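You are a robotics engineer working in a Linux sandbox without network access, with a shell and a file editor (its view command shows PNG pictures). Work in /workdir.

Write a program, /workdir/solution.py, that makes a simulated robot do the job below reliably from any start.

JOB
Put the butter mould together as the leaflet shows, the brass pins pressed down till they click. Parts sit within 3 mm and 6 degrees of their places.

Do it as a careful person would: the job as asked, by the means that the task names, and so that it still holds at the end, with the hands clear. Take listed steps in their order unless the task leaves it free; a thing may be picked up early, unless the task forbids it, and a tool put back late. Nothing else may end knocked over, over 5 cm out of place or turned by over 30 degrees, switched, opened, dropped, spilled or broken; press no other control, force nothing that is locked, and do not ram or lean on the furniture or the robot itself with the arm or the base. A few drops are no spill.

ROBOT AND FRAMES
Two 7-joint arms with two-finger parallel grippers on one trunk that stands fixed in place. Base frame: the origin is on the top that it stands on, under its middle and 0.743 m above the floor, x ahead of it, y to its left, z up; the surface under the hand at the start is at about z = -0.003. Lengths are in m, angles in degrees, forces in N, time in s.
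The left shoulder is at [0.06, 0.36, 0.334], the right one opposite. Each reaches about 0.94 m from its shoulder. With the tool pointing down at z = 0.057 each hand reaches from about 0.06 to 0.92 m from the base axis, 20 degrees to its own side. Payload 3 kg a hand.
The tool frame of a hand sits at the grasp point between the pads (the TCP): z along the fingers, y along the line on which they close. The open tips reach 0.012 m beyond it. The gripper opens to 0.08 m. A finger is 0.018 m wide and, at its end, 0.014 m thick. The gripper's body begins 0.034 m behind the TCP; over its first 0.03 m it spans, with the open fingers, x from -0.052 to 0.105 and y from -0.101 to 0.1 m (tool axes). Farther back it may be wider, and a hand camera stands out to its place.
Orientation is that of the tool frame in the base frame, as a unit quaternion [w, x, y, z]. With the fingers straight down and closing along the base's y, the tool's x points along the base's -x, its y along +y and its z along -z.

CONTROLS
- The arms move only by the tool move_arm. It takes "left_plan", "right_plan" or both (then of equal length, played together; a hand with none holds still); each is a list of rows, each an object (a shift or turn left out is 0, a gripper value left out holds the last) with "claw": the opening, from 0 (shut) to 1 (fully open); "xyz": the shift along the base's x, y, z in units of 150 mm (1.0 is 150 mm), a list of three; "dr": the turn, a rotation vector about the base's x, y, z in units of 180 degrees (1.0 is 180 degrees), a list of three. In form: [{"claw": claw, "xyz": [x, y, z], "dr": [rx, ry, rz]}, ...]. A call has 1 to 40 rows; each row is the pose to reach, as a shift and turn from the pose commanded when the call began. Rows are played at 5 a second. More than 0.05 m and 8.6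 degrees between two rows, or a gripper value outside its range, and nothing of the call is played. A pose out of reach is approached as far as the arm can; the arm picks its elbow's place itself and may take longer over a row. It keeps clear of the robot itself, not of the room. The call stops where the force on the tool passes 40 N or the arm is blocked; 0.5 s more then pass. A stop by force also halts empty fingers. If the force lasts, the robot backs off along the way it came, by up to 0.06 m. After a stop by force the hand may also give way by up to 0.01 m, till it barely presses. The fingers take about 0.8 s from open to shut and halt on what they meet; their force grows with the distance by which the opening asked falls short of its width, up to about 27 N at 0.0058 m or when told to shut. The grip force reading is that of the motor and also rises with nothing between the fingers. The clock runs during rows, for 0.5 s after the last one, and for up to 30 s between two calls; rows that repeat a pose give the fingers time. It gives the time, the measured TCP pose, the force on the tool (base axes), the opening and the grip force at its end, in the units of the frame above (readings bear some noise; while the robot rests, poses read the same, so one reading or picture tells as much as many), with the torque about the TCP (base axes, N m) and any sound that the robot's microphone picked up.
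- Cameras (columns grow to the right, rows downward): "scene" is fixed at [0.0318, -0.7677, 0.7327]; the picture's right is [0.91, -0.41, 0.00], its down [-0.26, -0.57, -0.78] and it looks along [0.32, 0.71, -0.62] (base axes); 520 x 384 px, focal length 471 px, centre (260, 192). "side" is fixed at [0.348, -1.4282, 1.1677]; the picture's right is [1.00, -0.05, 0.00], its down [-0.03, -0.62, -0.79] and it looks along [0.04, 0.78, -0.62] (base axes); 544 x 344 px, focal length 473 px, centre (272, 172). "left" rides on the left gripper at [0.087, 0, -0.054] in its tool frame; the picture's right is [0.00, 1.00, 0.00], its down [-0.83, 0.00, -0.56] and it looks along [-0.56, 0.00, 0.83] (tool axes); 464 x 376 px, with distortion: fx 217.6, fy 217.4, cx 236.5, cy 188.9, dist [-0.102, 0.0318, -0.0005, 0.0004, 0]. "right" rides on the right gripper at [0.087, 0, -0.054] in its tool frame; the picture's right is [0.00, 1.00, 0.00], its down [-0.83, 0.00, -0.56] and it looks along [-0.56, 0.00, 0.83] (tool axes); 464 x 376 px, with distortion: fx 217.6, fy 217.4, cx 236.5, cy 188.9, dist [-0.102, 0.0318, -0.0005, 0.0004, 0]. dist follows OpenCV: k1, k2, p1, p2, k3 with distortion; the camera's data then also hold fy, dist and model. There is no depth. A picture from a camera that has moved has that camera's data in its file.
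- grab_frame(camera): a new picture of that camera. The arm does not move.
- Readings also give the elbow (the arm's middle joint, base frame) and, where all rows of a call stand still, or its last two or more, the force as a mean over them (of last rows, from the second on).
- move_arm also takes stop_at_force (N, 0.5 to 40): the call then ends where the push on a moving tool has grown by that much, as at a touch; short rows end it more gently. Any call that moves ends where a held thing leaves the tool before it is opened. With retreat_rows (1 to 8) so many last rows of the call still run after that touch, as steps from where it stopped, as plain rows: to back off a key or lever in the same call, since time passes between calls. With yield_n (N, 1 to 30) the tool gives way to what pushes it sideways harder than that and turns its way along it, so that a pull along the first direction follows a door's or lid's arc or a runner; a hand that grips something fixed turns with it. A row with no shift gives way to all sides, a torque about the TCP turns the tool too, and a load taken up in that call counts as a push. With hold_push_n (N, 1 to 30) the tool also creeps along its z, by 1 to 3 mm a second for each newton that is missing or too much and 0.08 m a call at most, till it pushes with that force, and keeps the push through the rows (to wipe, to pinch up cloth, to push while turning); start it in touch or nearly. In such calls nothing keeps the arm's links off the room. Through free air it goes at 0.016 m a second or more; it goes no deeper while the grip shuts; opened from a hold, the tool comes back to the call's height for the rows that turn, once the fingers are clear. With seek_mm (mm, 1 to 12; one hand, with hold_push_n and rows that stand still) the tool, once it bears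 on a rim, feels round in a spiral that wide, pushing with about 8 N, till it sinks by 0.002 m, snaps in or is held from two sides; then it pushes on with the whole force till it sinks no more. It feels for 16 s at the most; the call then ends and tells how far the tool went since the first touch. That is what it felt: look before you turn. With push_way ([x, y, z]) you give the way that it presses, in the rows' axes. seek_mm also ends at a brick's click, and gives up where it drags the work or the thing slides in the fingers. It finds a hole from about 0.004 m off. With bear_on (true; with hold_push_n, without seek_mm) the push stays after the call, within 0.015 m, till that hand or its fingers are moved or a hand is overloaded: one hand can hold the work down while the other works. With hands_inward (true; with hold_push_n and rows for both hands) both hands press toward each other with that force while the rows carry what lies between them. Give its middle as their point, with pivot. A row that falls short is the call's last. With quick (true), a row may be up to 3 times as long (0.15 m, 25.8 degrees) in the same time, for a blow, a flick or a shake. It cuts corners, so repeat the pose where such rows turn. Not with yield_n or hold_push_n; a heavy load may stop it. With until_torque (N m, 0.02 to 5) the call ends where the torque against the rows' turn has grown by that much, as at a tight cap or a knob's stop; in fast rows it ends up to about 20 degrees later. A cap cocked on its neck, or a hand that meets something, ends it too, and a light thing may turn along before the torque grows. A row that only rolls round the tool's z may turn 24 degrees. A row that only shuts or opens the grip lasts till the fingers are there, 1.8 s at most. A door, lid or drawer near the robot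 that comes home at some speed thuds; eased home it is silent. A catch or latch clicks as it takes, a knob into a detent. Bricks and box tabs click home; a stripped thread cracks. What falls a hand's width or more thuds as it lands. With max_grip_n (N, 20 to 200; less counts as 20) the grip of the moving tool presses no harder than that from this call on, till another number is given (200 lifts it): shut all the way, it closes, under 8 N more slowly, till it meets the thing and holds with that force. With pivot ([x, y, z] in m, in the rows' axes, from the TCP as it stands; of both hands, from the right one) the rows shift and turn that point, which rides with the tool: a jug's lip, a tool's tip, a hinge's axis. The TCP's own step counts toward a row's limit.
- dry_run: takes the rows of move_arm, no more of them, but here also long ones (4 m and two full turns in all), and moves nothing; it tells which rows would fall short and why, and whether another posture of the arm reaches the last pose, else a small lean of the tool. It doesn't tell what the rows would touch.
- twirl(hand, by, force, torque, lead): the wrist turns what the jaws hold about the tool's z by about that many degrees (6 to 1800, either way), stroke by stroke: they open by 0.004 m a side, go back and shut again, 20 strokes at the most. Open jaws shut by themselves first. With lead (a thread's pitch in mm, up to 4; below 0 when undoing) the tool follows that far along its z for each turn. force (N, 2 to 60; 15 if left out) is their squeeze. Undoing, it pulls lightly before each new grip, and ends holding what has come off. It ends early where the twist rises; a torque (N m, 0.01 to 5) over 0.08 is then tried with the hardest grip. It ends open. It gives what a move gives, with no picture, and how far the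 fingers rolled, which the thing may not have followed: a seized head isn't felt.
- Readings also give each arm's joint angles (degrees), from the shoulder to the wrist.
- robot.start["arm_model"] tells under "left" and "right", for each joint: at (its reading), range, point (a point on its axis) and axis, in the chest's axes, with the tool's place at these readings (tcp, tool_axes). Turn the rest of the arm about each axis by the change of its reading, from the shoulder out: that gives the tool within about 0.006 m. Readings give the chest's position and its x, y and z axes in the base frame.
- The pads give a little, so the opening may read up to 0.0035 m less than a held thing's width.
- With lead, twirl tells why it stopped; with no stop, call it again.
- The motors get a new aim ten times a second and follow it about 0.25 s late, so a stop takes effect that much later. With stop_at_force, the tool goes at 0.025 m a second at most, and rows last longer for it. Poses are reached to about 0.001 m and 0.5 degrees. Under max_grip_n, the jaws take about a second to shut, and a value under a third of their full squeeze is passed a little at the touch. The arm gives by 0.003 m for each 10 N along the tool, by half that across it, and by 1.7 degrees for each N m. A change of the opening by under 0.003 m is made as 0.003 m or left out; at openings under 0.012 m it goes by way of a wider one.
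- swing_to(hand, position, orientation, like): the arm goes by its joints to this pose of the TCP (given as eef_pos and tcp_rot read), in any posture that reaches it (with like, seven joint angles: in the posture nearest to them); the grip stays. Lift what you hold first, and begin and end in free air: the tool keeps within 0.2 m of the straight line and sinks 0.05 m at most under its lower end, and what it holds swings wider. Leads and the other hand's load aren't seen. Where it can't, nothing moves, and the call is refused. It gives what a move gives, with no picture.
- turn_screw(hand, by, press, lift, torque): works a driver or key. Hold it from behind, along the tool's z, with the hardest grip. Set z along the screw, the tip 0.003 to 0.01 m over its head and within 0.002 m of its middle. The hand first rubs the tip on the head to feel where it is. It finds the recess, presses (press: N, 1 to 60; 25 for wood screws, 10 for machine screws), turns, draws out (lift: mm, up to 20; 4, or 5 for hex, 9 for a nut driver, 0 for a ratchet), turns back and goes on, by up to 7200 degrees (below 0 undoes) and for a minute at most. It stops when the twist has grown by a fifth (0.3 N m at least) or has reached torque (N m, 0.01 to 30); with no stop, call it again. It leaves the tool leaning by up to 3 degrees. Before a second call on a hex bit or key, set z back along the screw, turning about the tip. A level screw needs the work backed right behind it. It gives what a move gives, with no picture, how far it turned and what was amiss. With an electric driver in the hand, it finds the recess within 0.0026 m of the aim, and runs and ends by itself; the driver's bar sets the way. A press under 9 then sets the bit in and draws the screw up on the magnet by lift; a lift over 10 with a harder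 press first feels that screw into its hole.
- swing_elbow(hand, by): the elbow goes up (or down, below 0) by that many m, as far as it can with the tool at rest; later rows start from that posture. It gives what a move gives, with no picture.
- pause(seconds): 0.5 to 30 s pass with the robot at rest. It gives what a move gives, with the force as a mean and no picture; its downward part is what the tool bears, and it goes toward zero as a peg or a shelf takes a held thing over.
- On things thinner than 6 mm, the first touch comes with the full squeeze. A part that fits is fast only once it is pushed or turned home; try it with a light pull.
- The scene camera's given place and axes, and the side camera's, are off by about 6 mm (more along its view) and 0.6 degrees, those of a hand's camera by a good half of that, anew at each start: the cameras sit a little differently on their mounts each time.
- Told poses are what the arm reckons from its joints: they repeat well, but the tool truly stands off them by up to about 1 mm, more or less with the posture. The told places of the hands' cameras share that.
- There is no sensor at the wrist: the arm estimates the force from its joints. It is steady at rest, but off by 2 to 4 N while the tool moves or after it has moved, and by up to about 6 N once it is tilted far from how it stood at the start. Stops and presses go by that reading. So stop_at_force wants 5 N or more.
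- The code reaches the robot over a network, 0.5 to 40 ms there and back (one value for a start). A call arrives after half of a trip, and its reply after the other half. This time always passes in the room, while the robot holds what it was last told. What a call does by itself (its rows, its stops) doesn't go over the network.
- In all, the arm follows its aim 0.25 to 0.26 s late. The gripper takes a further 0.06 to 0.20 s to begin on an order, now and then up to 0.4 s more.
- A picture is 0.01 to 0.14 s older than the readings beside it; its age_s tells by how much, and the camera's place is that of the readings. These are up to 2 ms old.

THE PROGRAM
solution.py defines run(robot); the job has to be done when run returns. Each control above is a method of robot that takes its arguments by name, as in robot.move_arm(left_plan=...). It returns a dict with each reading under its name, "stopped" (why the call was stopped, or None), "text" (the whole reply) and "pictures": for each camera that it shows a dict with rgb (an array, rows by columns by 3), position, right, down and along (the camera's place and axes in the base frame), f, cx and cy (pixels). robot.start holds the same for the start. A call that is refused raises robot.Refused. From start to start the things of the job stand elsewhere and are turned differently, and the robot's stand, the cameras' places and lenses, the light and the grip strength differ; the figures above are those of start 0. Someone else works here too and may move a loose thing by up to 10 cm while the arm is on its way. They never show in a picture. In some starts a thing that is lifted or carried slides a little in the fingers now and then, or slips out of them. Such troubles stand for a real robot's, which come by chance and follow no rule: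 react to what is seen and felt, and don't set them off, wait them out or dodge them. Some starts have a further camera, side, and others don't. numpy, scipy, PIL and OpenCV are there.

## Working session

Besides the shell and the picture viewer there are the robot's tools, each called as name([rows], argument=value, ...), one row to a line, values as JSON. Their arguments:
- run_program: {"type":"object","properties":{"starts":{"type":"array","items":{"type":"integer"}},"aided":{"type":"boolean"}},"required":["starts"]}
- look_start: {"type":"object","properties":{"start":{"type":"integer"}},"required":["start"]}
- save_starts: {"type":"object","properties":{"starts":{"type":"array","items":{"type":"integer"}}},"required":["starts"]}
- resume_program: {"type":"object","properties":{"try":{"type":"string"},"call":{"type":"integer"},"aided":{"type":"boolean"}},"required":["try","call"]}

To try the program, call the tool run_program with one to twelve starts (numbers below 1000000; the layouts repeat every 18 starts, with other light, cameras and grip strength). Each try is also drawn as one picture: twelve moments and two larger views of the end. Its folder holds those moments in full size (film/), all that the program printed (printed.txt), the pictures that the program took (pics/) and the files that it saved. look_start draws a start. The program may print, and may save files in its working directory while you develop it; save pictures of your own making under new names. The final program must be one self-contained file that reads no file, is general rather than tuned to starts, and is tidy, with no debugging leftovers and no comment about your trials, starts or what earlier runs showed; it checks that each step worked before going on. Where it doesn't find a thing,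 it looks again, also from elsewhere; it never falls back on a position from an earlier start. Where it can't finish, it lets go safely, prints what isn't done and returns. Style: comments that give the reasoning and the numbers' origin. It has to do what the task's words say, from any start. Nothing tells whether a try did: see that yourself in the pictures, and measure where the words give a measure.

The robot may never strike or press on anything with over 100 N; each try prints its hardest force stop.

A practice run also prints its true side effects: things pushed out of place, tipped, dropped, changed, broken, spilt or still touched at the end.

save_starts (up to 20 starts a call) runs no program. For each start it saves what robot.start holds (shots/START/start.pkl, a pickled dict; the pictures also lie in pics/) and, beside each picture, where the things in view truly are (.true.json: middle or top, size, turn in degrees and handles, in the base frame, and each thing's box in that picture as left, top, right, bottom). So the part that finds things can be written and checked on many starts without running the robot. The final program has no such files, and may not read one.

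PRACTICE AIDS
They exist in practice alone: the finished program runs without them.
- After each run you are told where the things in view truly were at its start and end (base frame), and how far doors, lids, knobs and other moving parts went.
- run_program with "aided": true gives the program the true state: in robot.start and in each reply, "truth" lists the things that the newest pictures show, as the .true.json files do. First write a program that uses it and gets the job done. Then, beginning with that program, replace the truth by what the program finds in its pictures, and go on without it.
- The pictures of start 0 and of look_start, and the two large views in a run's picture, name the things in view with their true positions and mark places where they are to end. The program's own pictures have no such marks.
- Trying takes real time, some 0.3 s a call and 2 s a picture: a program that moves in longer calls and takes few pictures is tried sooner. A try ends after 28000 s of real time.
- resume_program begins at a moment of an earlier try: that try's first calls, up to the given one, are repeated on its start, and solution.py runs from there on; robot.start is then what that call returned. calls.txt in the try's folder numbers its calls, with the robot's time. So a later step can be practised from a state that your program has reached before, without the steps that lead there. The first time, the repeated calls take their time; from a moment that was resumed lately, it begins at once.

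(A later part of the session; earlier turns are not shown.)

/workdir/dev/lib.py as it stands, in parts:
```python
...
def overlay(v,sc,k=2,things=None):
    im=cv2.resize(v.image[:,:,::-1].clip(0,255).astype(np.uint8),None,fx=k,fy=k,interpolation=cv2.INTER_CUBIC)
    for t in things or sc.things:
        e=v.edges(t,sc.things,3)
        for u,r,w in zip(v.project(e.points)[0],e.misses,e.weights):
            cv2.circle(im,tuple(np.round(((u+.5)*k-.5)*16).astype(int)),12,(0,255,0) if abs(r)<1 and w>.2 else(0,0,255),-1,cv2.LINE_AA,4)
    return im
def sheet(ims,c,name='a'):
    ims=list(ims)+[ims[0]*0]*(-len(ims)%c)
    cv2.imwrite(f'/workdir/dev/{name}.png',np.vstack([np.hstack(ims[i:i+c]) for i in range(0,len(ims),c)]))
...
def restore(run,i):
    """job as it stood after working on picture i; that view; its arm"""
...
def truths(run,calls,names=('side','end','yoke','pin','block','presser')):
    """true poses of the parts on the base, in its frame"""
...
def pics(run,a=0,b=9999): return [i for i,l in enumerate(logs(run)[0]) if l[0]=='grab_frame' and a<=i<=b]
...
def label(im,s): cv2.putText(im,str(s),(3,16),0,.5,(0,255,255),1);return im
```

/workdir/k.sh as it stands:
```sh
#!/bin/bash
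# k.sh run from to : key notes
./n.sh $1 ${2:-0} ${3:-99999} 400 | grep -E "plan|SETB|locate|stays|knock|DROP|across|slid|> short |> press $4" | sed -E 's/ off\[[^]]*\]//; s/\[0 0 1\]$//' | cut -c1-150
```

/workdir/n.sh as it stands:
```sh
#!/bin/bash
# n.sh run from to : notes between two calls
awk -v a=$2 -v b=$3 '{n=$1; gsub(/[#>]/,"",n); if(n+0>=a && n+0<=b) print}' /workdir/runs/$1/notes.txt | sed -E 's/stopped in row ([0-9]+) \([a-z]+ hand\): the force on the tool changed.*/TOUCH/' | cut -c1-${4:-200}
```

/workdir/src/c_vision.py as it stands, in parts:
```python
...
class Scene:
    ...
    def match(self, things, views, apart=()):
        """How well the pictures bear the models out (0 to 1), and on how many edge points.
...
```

```bash
cd /workdir; ls runs/025_start85 | head -20; ./k.sh 025_start73 0 | grep -v "> short" | cut -c1-130; echo; ./k.sh 025_start85 0 | cut -c1-130; ./k.sh 025_start79 0 | grep -B2 -A3 "cannot reach"
```

```text
calls.txt
film
film.png
log.pkl
notes.txt
pics
printed.txt
solution.py
state.pkl
44> plan right <print err[0 0 0.5 -0.3 0]> 1.98 Carry 0.05 -0.97 -0.97 seat [0 0 0.017] 
73> plan left <grooved err[0.9 -1 -0.2 -0.2 0]> 0.00 Carry 0.01 -1.00 -1.00 seat [0 0.033 0.014] 
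107> plan left <grooved err[-0.5 -0.6 -0.2 0 0]> 0.36 Carry 0.01 -1.00 -1.00 seat [0 -0.033 0.014] 
138> plan right <end err[-1.2 -0.9 -0.2 0.1 0]> 0.53 Drag 0.01 -1.00 -1.00 TABLE [0.154 0.35 -0] [-0 -0 1]
159> plan right <end err[-1 0.2 -0.5 2.3 0]> 0.62 Carry 0.01 -1.00 -1.00 seat [0.06 0 0.022] 
189> plan right <end err[0.7 0.2 -0.4 -0.4 0]> 9.04 Carry 0.01 -0.89 -0.89 TABLE [-0.09 -0.24 0] 
217> plan left <end err[0.6 -0.6 -0.2 0.5 0]> 0.19 Carry 0.01 -1.00 -1.00 seat [-0.06 0 0.022] 
253> SETBACK the left arm has the other one in its way
254> plan left <end err[-1.4 0 0.1 0.3 0]> 0.19 Carry 0.01 -1.00 -1.00 seat [-0.06 0 0.022] 
266> SETBACK the left arm has the other one in its way
266> plan left <end err[-1 -0.1 0.4 0.3 0]> 8.42 Carry 0.01 -1.00 -1.00 TABLE [-0.09 -0.24 0] 
280> plan left <end err[-1.4 0.4 -0.2 -0.5 0]> 3.42 Carry 0.01 -0.89 -0.89 seat [-0.06 0 0.022] 
303> slid <end err[1.5 -1.8 0.2 -0.2 0]> 0.56
308> across 2 <end err[0.5 -0.3 -0.1 0.5 0]> <base off[1.2 1.8 -0.1 -0 0.1 -2.7] err[-0.5 0 -0.3 -0.2 0]> [0.25 0.06 0.25 -0.05 0.
316> plan right <yoke err[0.4 0.4 -0.5 -0.3 0]> 0.06 Carry 0.02 -1.00 -1.00 seat [0.078 0 0.058] 
347> plan left <yoke err[-0.7 -0.3 -0.1 0.3 0]> 2.82 Carry 0.02 -0.97 -0.97 seat [-0.078 0 0.058] 
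380> plan right <brass err[-1.5 3.6 0.6 0.5 5]> 0.06 Carry 0.02 -1.00 -1.00 seat [0.078 0 0.008] 
392> SETBACK the right arm does not see the brass pin
399> stays <brass err[-1.4 3 0.9 0.5 5]> 0.21
399> locate <brass err[2.2 -3 0.8 -10.2 5]> 0.51 [0.37 0.4 0.43 0.51]
411> stays <brass err[-0.9 2.3 0.6 0.5 5]> 0.27
411> locate <brass err[-0 0.2 1.7 -2 5]> 0.65 [0.25 0.25 0.57 0.65]
411> plan right <brass err[0.3 0.1 -0.5 -0.4 0]> 0.03 Carry 0.02 -1.00 -1.00 seat [0.078 0 0.008] 
447> across 2 <brass err[-0.1 0.6 -1.5 0.9 0]> <base off[1.5 2.5 -0.2 -0.2 -0.2 -2.6] err[-0.7 0.8 -0.4 -0.1 0]> [-0.42 -0.26 -0.1
461> across 2 <brass err[1 -1 -1 -0 3]> <base off[2.1 2.1 -0 -0.2 -0.1 -2.8] err[0 0.8 -0.3 -0.2 0]> [-0.41 -0.34 -0.16 0.1 -0.12 
485> press right True 0.82 [-0 0 -0.118 0 0 1.047]
488> plan left <brass err[-1.1 1.2 1.6 -2 6]> 1.83 Carry 0.02 -0.95 -0.97 seat [-0.078 0 0.008] 
540> press left True 0.81 [-0 -0 -0.118 -0 0 -0.785]
543> plan left <presser err[1.6 0.4 -0.2 0.9 0]> 0.00 Carry 0.03 -1.00 -1.00 seat [0 0 0.038] 

46> plan left <print err[-0.2 0.1 1.1 -0.2 0]> 0.00 Carry 0.05 -1.00 -1.00 seat [0 0 0.017] 
56> SETBACK things near the print block have been moved
57> plan left <print err[-11.6 7.6 0.8 0.3 0]> 0.00 Carry 0.05 -1.00 -1.00 seat [0 0 0.017] 
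61> SETBACK things near the print block have been moved
62> plan left <print err[0.1 -0.6 1.2 0.3 0]> 0.00 Carry 0.05 -1.00 -1.00 seat [0 0 0.017] 
87> short 0.44 1 <print err[-0.4 -0.7 0.4 -0.6 0]>
92> plan left <grooved err[-0.5 -0.6 0.1 -0.2 0]> 0.14 Carry 0.01 -1.00 -1.00 seat [0 0.033 0.014] 
118> short -0.52 1 <grooved err[-0.7 -0.2 -0.3 0.4 0]>
123> plan right <grooved err[0.2 -0.1 -0.1 -0.2 0]> 2.21 Carry 0.01 -0.89 -0.89 seat [0 -0.033 0.014] 
152> short 0.69 1 <grooved err[-1 -0.3 -7.8 -0.5 1]>
157> plan right <end err[-0.3 -0.6 -0.3 0.2 0]> 4.18 Drag 0.01 -0.89 -0.89 TABLE [-0.013 0.348 -0] [-0.001 0 1]
177> plan left <grooved err[-1 -1.2 -4.8 0.3 3]> 0.01 Drag 0.01 -1.00 -1.00 TABLE [-0.07 0.015 -0.001] [-0 -0.003 1]
200> plan right <end err[-7.2 1.4 0.3 -0.3 12]> 2.45 Carry 0.01 -0.97 -0.97 seat [0.06 0 0.022] 
215> SETBACK the right arm met something on the way to the end piece
224> stays <end err[-4.8 0.7 0.3 0.9 12]> 0.14
224> locate <end err[0.7 -2.4 0.2 0.2 12]> 0.41 [0.15 0.17 0.18 0.41]
238> stays <end err[-4.6 0.9 0.3 0.8 12]> 0.23
238> locate <end err[-0.6 -0.4 0.6 0.4 12]> 0.75 [0.74 0.75 0.75 0.75]
239> plan left <end err[-0.6 -0.4 0.6 0.4 12]> 2.60 Carry 0.01 -0.94 -0.97 seat [0.06 0 0.022] 
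260> SETBACK a part of the mould seems to have moved
268> stays <grooved err[-11 -21.8 -3.4 0.2 3]> 0.52
268> locate <grooved err[-8 -15.6 -3.2 0.3 3]> 0.56 [0.06 0.33 0.33 0.56]
280> stays <grooved err[-11.4 -21.7 -3.8 0.5 3]> 0.40
280> locate <grooved err[-0.7 -0 0.6 0.2 3]> 0.70 [0.69 0.69 0.7 0.7]
291> short -0.43 1 <end err[0.1 -0.4 -0.3 -0.2 0]>
294> plan left <grooved err[-0.7 -0 0.6 0.2 3]> 0.05 Carry 0.01 -1.00 -1.00 seat [0 -0.033 0.014] 
320> short -0.61 1 <grooved err[0.2 0.7 -0.5 -0.2 0]>
325> plan left <end err[0.2 -0.2 0.1 -0.5 0]> 0.01 Carry 0.01 -1.00 -1.00 seat [0.06 0 0.022] 
349> short 0.89 1 <end err[-0.1 -0.2 0.6 -0.1 0]>
354> plan right <end err[0.3 -0.5 0.2 0.4 0]> 9.25 Carry 0.01 -0.97 -0.97 TABLE [-0 -0.24 0] 
382> short -0.76 1 <end err[-0.3 0.1 -0.6 -0.3 0]>
385> plan left <end err[-1.2 0.1 0.1 -0.5 0]> 1.54 Carry 0.01 -1.00 -1.00 seat [-0.06 0 0.022] 
413> short 0.22 1 <end err[0.2 0.5 0.3 -0.2 0]>
418> plan right <yoke err[-0.7 -0.4 0.2 -0 0]> 0.95 Carry 0.02 -1.00 -1.00 seat [0.078 0 0.058] 
445> short -0.26 1 <yoke err[0.8 -0.3 -0.3 -0.2 0]>
450> plan left <yoke err[0.1 -0.2 -0.2 -0.1 0]> 10.71 Carry 0.02 -1.00 -1.00 TABLE [0.12 -0.18 0] 
478> short -0.23 1 <yoke err[0.6 0.4 0 0.2 0]>
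481> plan left <yoke err[0.7 0.7 0.1 0.5 0]> 2.80 Carry 0.02 -1.00 -1.00 seat [-0.078 0 0.058] 
506> short -0.55 1 <yoke err[-0.2 0.5 -0.1 -0.1 0]>
511> plan right <brass err[-1.2 -1.8 0.4 0.6 2]> 0.69 Carry 0.02 -1.00 -1.00 seat [0.078 0 0.008] 
543> short 4.18 1 <brass err[0.5 0.4 -0.4 1.8 1]>
559> press right True -0.05 [-0 -0 -0.118 -0 -0 -3.142]
562> plan right <brass err[-0.4 -0 -0.2 0.7 0]> 5.65 Carry 0.02 -0.82 -0.82 seat [-0.078 0 0.008] 
590> short 8.40 1 <brass err[-0.8 -0.8 0.7 1.8 1]>
609> press left True 0.22 [-0 0 -0.118 0 0 2.618]
612> plan left <presser err[-0.4 -0.3 0.2 -0.4 0]> 0.01 Carry 0.03 -1.00 -1.00 seat [0 0 0.038] 
636> short 0.64 1 <presser err[0.3 -0.2 0.1 -0.2 0]>
508> press left True 1.55 [-0 -0 -0.118 -0 -0 -3.142]
511> plan left <presser err[0.2 0.5 -0.5 -0.2 0]> 0.94 Carry 0.03 -0.97 -0.97 seat [0 0 0.038] 
527> SETBACK the left arm cannot reach its goal
527> plan left <presser err[0.2 -0 -0.6 -0.4 1]> 0.30 Carry 0.03 -0.97 -0.97 seat [0 0 0.038] 
537> short 0.40 1 <presser err[0.3 0.7 -0.5 -0.1 0]>
```

```bash
cd /workdir; ./n.sh 025_start85 136 157 200; cd dev; cat > t1.py <<'E'
from lib import *
run='025_start85';ims=[]
truths(run,[145,148,152,156,178,200,260])
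for i in pics(run,140,157)+[56]:
    j,v,a=restore(run,i)
    ims.append(label(overlay(v,j.scene,2),i))
sheet(ims,2)
E
python t1.py
```

```text
  #136 move r 195.40 [236.5 119.8 91.4] [73 27 -9 118 24 59 23] [1.5 1.5 0.5] 30.20   
  #137 move r 197.10 [236.7 119.7 61.6] [72 31 -8 117 25 57 21] [2 2.8 0.1] 30.20   
  #138 move r 198.20 [236.7 119.7 61.7] [72 31 -8 117 25 57 21] [2 2.9 0.1] 14.00   
  #139 move r 200.20 [236.2 120 91.2] [74 27 -10 118 25 60 22] [1.2 1.5 -2.5] 14.00   
  #140 move r 202.10 [236.2 119.3 182.3] [74 17 -10 118 21 69 26] [1.7 2.7 -2] 14.00   
  #141 swin r 204.10 [229.9 -177.6 188.1] [50 -22 -5 163 0 66 4] [2.7 3.5 -1.2] 14.00   
143> held 1 <grooved off[0.2 0.4 1.5 -0.2 0.7 -0] err[-0.4 -0 1.5 -0.5 0]> 0.67
143> track <base off[-6.7 1.5 -0.2 0 -0 -0] err[-0.7 -0.7 -0 0.5 0]> 0.87 200
  #145 move r 210.10 [230.2 -177.9 96.7] [50 -5 -5 165 2 46 2] [1.9 4.3 -0.9] 14.00   
147> held 1 <grooved off[-0.1 0.5 -8.8 -0.1 -0 -0.1] err[-1.4 -0.3 -6.8 -0.5 1]> 0.72
147> track <base off[-7 1.8 -0.6 0 -0.1 -0.1] err[-1.1 -0.6 -0.5 0.4 0]> 0.86 319
  #149 move r 212.80 [230.2 -178.1 104.7] [50 -7 -5 166 2 47 2] [0.3 2.1 -1.3] 14.00   
  #150 move r 215.80 [231.4 -177.5 81.1] [50 0 -4 163 3 45 2] [2.7 1.9 1.6] 14.00   
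  #151 move r 216.70 [232.8 -175.6 81.9] [50 1 -5 162 3 46 1] [0.1 2.7 -2.8] 14.00   
  #152 move r 218.30 [231.9 -176.8 75.8] [50 1 -4 164 3 42 1] [1.5 2.5 -3.1] 14.00 TOUCH
152> short 0.69 1 <grooved off[-0.1 0.5 -8.8 -0.1 -0 -0.1] err[-1 -0.3 -7.8 -0.5 1]>
  #153 move r 219.30 [231.9 -176.8 75.8] [50 1 -4 164 3 42 1] [1.1 3 -1.6] 30.00   
  #154 move r 221.20 [231.5 -177 135.6] [49 -12 -4 164 2 55 3] [2 3.1 -0.9] 30.00   
156> track <base off[-6.6 1.5 -1 -0.2 -0.1 -0.1] err[-0.7 -0.6 -0.9 -0.6 0]> 0.86 479
156> seat <grooved off[0 0.1 -0 0 0 -0.2] err[-1 -1.2 -4.8 0.3 3]> 0.81 170
  #157 move r 223.80 [232.4 -177.2 199.6] [48 -24 -3 162 1 68 4] [2 1.7 -1.8] 30.00   
157> plan right <end off[-0 -0.1 -0 -0 -0 0.1] err[-0.3 -0.6 -0.3 0.2 0]> 4.18 Drag 0.01 -0.89 -0.89 TABLE [-0.013 0.348 -0] [-0.001 0 1]
145 blo(-1 -1 27 y1 t0) sid(0 -33 74 y0 t1) sid(-2 33 46 y0 t0)
148 blo(-1 -1 27 y1 t0) sid(0 -33 74 y1 t1) sid(-2 33 46 y0 t0)
152 blo(-1 -1 27 y0 t0) sid(1 -33 54 y0 t1) sid(-1 33 46 y-1 t0)
156 blo(-1 -1 27 y0 t0) sid(0 -33 50 y-1 t3) sid(-1 33 46 y-1 t0)
178 blo(-1 -1 27 y0 t0) sid(0 -33 50 y-1 t3) sid(-1 33 46 y-1 t0)
200 blo(0 -0 27 y0 t0) sid(24 -33 50 y0 t3) sid(-0 32 46 y0 t0)
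260 blo(0 -0 27 y0 t0) sid(24 -33 50 y0 t3) sid(-0 32 46 y0 t0) pie(60 0 112 y-1 t1)
```

View /workdir/dev/a.png

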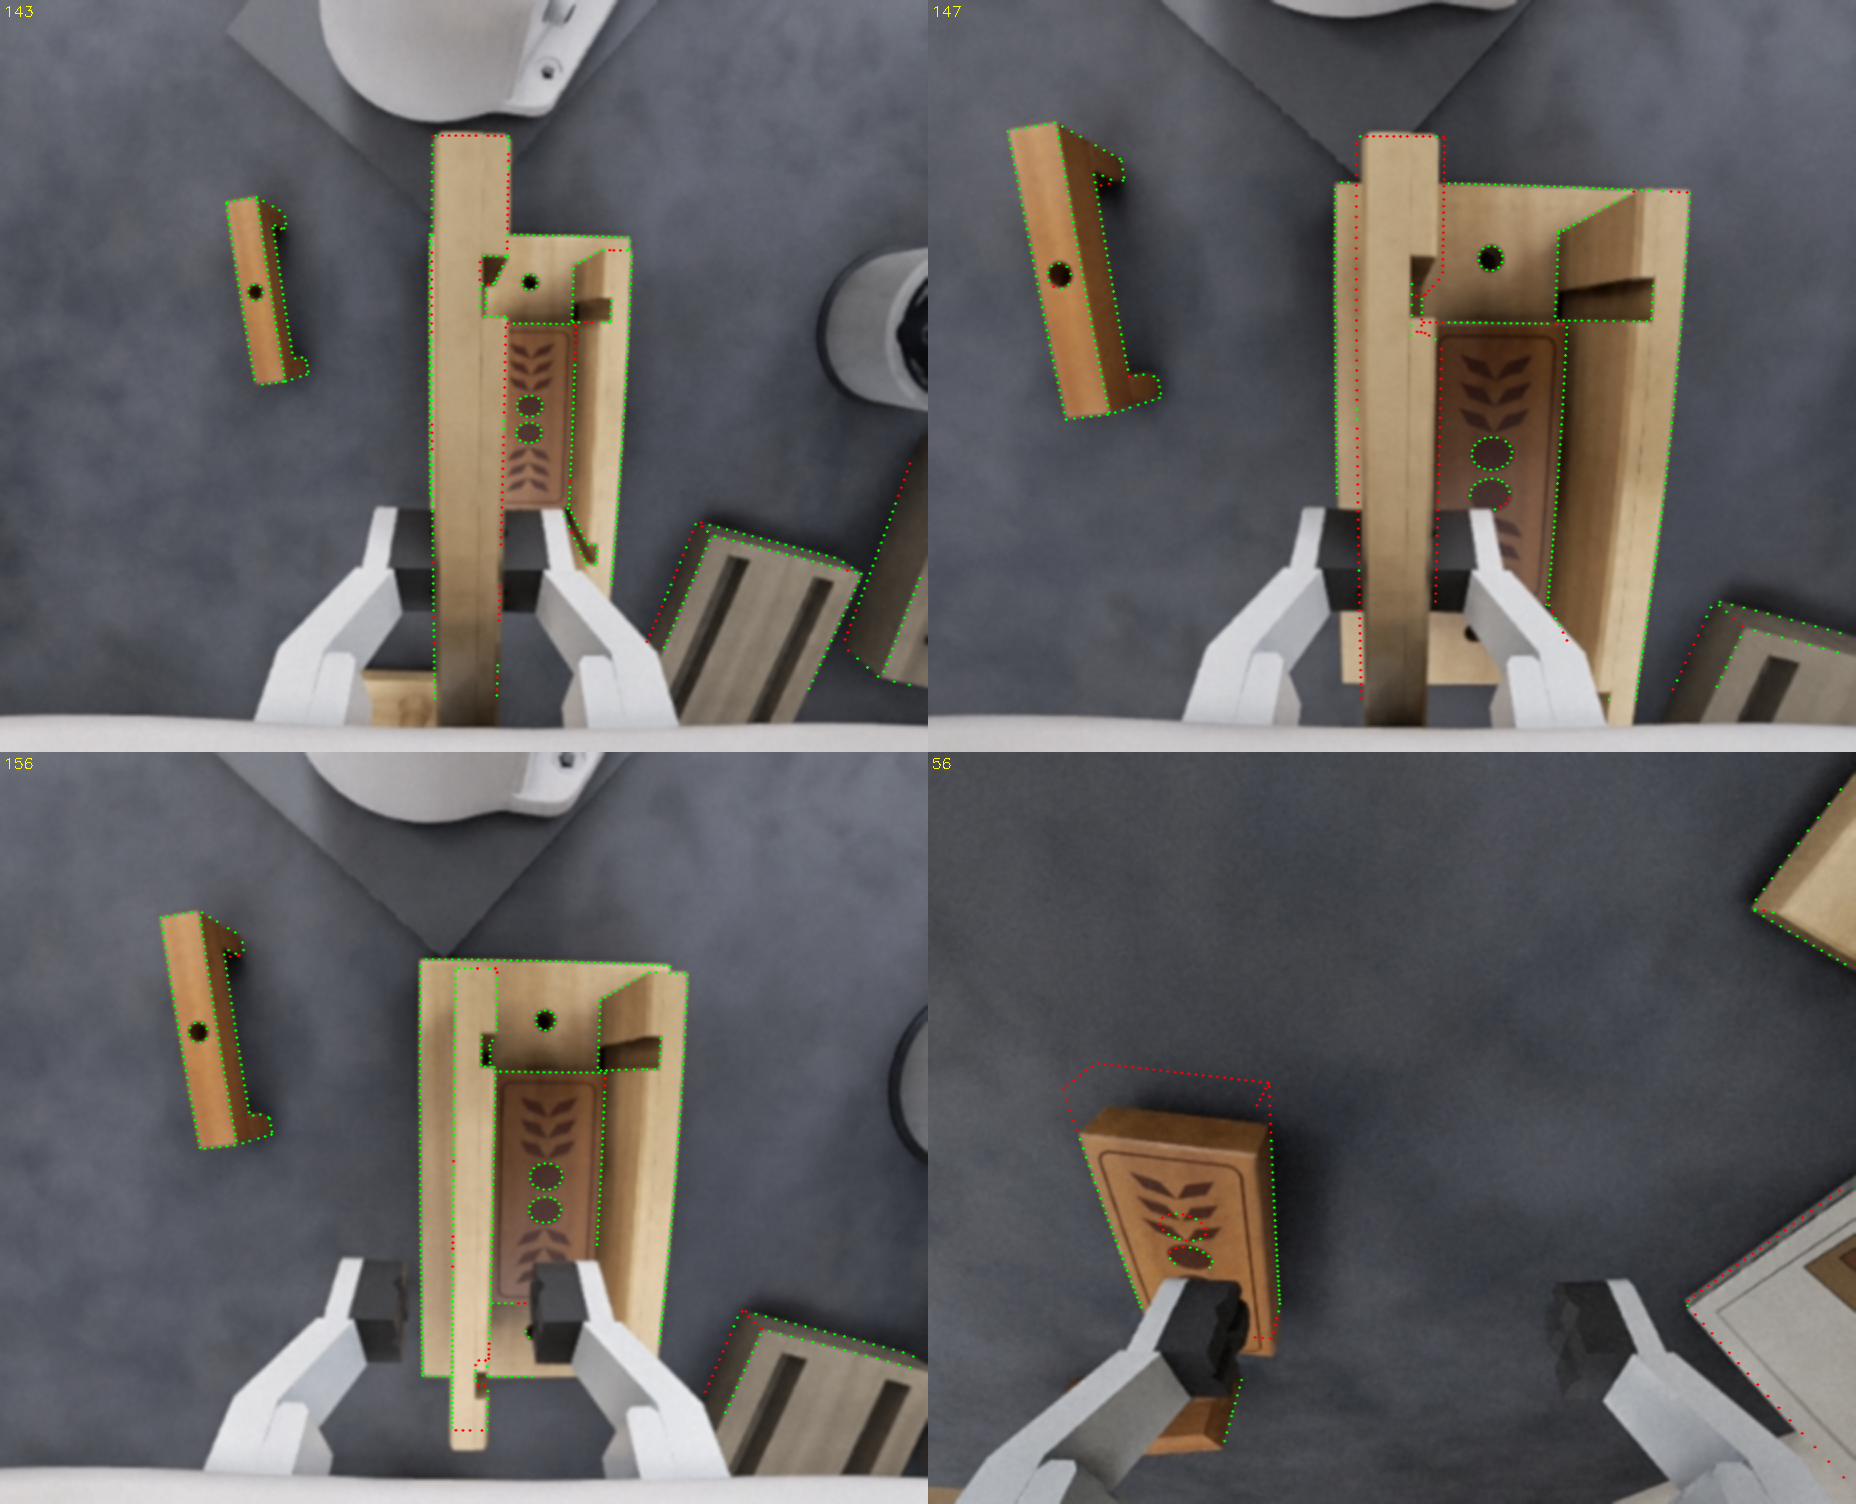

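```bash
cd /workdir/dev; cat > t1.py <<'E'
import re,glob,numpy as np,collections
R=collections.defaultdict(list)
for f in sorted(glob.glob('/workdir/runs/02[1235]*/notes.txt')):
    sink=0;ac=0;lean=0
    for l in open(f):
        m=re.match(r'(\d+)> (\w+)',l)
        if not m:continue
        v=[np.array(x.split(),float) for x in re.findall(r'(?:off|err)\[([^]]*)\]',l)]
        if m[2]=='plan':
            sink=0;ac=0;seat=' seat ' in l;lean=l.split('Carry')[-1].split()[2] if 'Carry' in l else 0
        if m[2]=='held':sink+=v[0][2];ac=l.split()[2]
        if m[2]=='short' and seat:
            k=re.search(r'<(\w+)',l)[1];R[k].append((sink,v[1][2],float(l.split()[2]),ac=='2'))
            if abs(v[1][2])>2.2 or abs(sink)>2.5:print(f.split('/')[-2],m[1],k,'views',ac,'lean',lean,'sink %.1f'%sink,'err',v[1],'short',l.split()[2])
for k,r in R.items():r=np.array(r);print(k,len(r),r.mean(0).round(2),r.std(0).round(2))
E
python t1.py
```

```text
022_start50 259 end views 2 lean -0.97 sink 3.5 err [ 0.1 -0.2  0.5 -0.1  0. ] short 0.15
022_start50 291 yoke views 1 lean -0.97 sink -1.1 err [-0.6 -0.3 -4.2 -0.9  6. ] short -0.40
022_start52 251 end views 1 lean -0.89 sink 0.7 err [ 0.1 -0.1  2.6 -0.1  0. ] short 0.25
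022_start52 354 brass views 2 lean -0.24 sink -8.3 err [-12.6  12.5  -7.2  -2.2  24. ] short 1.10
022_start52 1185 brass views 2 lean 0.00 sink 0.5 err [  1.4  -1.1   2.7 -13.7   1. ] short 7.25
022_start52 1241 brass views 2 lean -0.24 sink -3.2 err [ 0.2  0.6 -1.5  0.5  0. ] short 2.13
022_start52 1286 presser views 1 lean -1.00 sink -0.1 err [-0.8 -0.5  2.8 -0.4  0. ] short 0.33
022_start53 69 print views 1 lean -1.00 sink -0.2 err [-1.1  0.6 -3.6 -0.   0. ] short 1.75
022_start53 110 grooved views 2 lean -0.64 sink 0.7 err [-0.3  0.2 -3.2 -0.3  1. ] short 0.24
022_start53 173 grooved views 1 lean -1.00 sink -0.4 err [-0.1  0.5 -3.7 -0.4  0. ] short -0.73
022_start53 222 end views 1 lean -0.97 sink 0.9 err [ 0.9 -0.3 -2.6 -0.4  0. ] short 0.82
022_start53 283 end views 1 lean -0.97 sink 0.6 err [-0.8 -1.4 -3.   0.2  0. ] short -0.21
022_start53 312 yoke views 1 lean -1.00 sink -0.2 err [ 0.9  0.6 -3.4  0.3  0. ] short 1.88
022_start53 342 yoke views 1 lean -0.97 sink 0.2 err [-1.  -0.6 -2.8 -0.6  0. ] short 1.14
022_start53 386 brass views 2 lean 0.00 sink -2.7 err [-2.4  1.8 -2.9 -0.5  0. ] short 4.24
022_start53 441 brass views 2 lean -0.45 sink 2.9 err [-2.   0.5 -3.5  0.7  0. ] short 4.72
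022_start53 487 presser views 1 lean -1.00 sink 0.0 err [ 1.4  0.4 -3.2 -0.3  0. ] short -0.16
023_start44 641 presser views 2 lean -1.00 sink -6.2 err [-0.7  1.6  2.6 -1.2  1. ] short 0.23
023_start46 101 grooved views 1 lean -1.00 sink -3.3 err [ 0.4 -0.2 -5.   0.3  0. ] short -3.24
023_start46 357 brass views 1 lean -0.89 sink -1.4 err [ 0.1 -0.  -2.8  0.1  0. ] short 3.49
023_start47 530 presser views 1 lean -0.89 sink -6.5 err [-0.2  0.1  1.1  0.   0. ] short 0.09
025_start75 164 grooved views 1 lean -0.97 sink -6.2 err [-0.6  0.3 -6.8  0.1  1. ] short -4.07
025_start75 398 brass views 2 lean -0.77 sink -10.2 err [  1.7  -1.1 -10.8  -0.1   3. ] short -2.49
025_start78 167 grooved views 2 lean -1.00 sink -14.7 err [ 0.  -0.9  0.4 -0.6  0. ] short 0.77
025_start79 402 yoke views 1 lean -0.97 sink -8.2 err [ 0.1 -0.3 -0.7 -0.6  0. ] short -0.16
025_start85 152 grooved views 1 lean -0.89 sink -7.3 err [-1.  -0.3 -7.8 -0.5  1. ] short 0.69
print 25 [0.06 0.25 0.59 0.04] [0.28 1.23 0.39 0.2 ]
grooved 54 [-0.78 -0.55 -0.17  0.17] [2.35 1.85 1.17 0.37]
end 54 [0.17 0.22 3.09 0.11] [ 0.61  1.07 12.32  0.31]
yoke 52 [-0.47 -0.28 -0.18  0.13] [1.2  1.32 0.55 0.34]
brass 59 [-0.71 -0.71 18.38  0.27] [ 1.87  1.97 29.86  0.44]
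presser 22 [-0.55  0.04  0.07  0.09] [1.9  1.26 0.42 0.29]
```

```bash
cd /workdir && wc -l src/*.py && cat build.sh && grep -n "paper\|\"light\"" src/*.py | head -30
```

```text
   148 src/a_geom.py
   174 src/b_shapes.py
   584 src/c_vision.py
   333 src/d_arm.py
   777 src/e_job.py
    41 src/x_collect.py
    35 src/x_drops.py
    19 src/x_guard.py
    12 src/x_resume.py
    21 src/x_slips.py
    19 src/x_wig.py
    50 src/z_rec.py
  2213 total
#!/bin/bash
# build.sh dev [extra python] | final
cd /workdir/src
if [ "$1" = final ]; then cat a_geom.py b_shapes.py c_vision.py d_arm.py e_job.py | grep -v '#DEV$' > ../solution.py
else (cat a_geom.py b_shapes.py c_vision.py d_arm.py e_job.py z_rec.py; echo "SURVEY_ONLY=False"; echo "$2") > ../solution.py; fi
python -m py_compile ../solution.py && wc -l ../solution.py
src/b_shapes.py:124:LEAFLET = Shape("leaflet", "light", [apply(LEANING, cuboid((0, 4), 420, (0, 302)))])
src/c_vision.py:110:                         "light": light, "paper": light * np.clip((0.35 - warmth) / 0.1, 0, 1) * (blue > 0.3)}
src/c_vision.py:371:            dark += view.layer((2 - 3 * view.evidence["light"]) * (view.free_depth > 8), floor)
```

```bash
cd /workdir && grep -n "    def \|^def \|^class " src/e_job.py
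```

```text
28:def is_at(part, seat):
33:class Job:
34:    def __init__(self, robot):
50:    def other(self, arm):
53:    def load(self, arm):
56:    def on_tool(self, arm):
60:    def obstacles(self, arm, other_links=None, without=None):
69:    def rate(self, arm, targets, obstacles):
78:    def swing(self, arm, goal):
81:    def park(self, arm, keep_clear):
103:    def make_way(self, arm, goal):
108:        def gap():
117:    def travel(self, arm, goal):
123:    def picture(self, arm):
128:    def look_at(self, point, distance, arms, slant=0, heading=None):
144:    def look_across(self, arm):
164:    def overview(self, heading=None):
173:    def survey(self, attempt):
194:        def discover(shape, freedom, enough):
230:    def observe(self, arm, wanted):
246:    def doubt(self, thing, setback=None):
250:    def unseat(self, part):
258:    def seek(self, thing, centre, last_round=False):
296:    def reach(self, arm, part, T, tools, widths):
323:    def surroundings(self, thing):
326:    def free_places(self, part):
336:    def plan(self, parts, seats):
357:        def puts(support, spot):
363:        def carries(support, spot, put, extra):
401:    def plan_drag(self, support, slot, shape):
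437:    def plan_nudge(self, part):
473:    def check_grip(self, arm):
482:    def grip(self, carry):
511:    def ungrip(self, arm):
519:    def drag(self, carry):
532:    def nudge(self, nudge):
543:    def take(self, carry):
554:    def aim(self, arm, view, again):
565:    def lead_in(self, part, spot):
577:    def put(self, carry):
583:        def over(height, lead=pose()):
615:    def press(self, pin):
649:    def inspect(self, views, newest=None):
666:    def rise(self):
673:    def advance(self):
705:    def persist(self, tries, step, *arguments):
723:    def missing(self):
730:    def assemble(self):
736:    def let_go(self, arm):
746:    def finish(self):
758:def run(robot):
```

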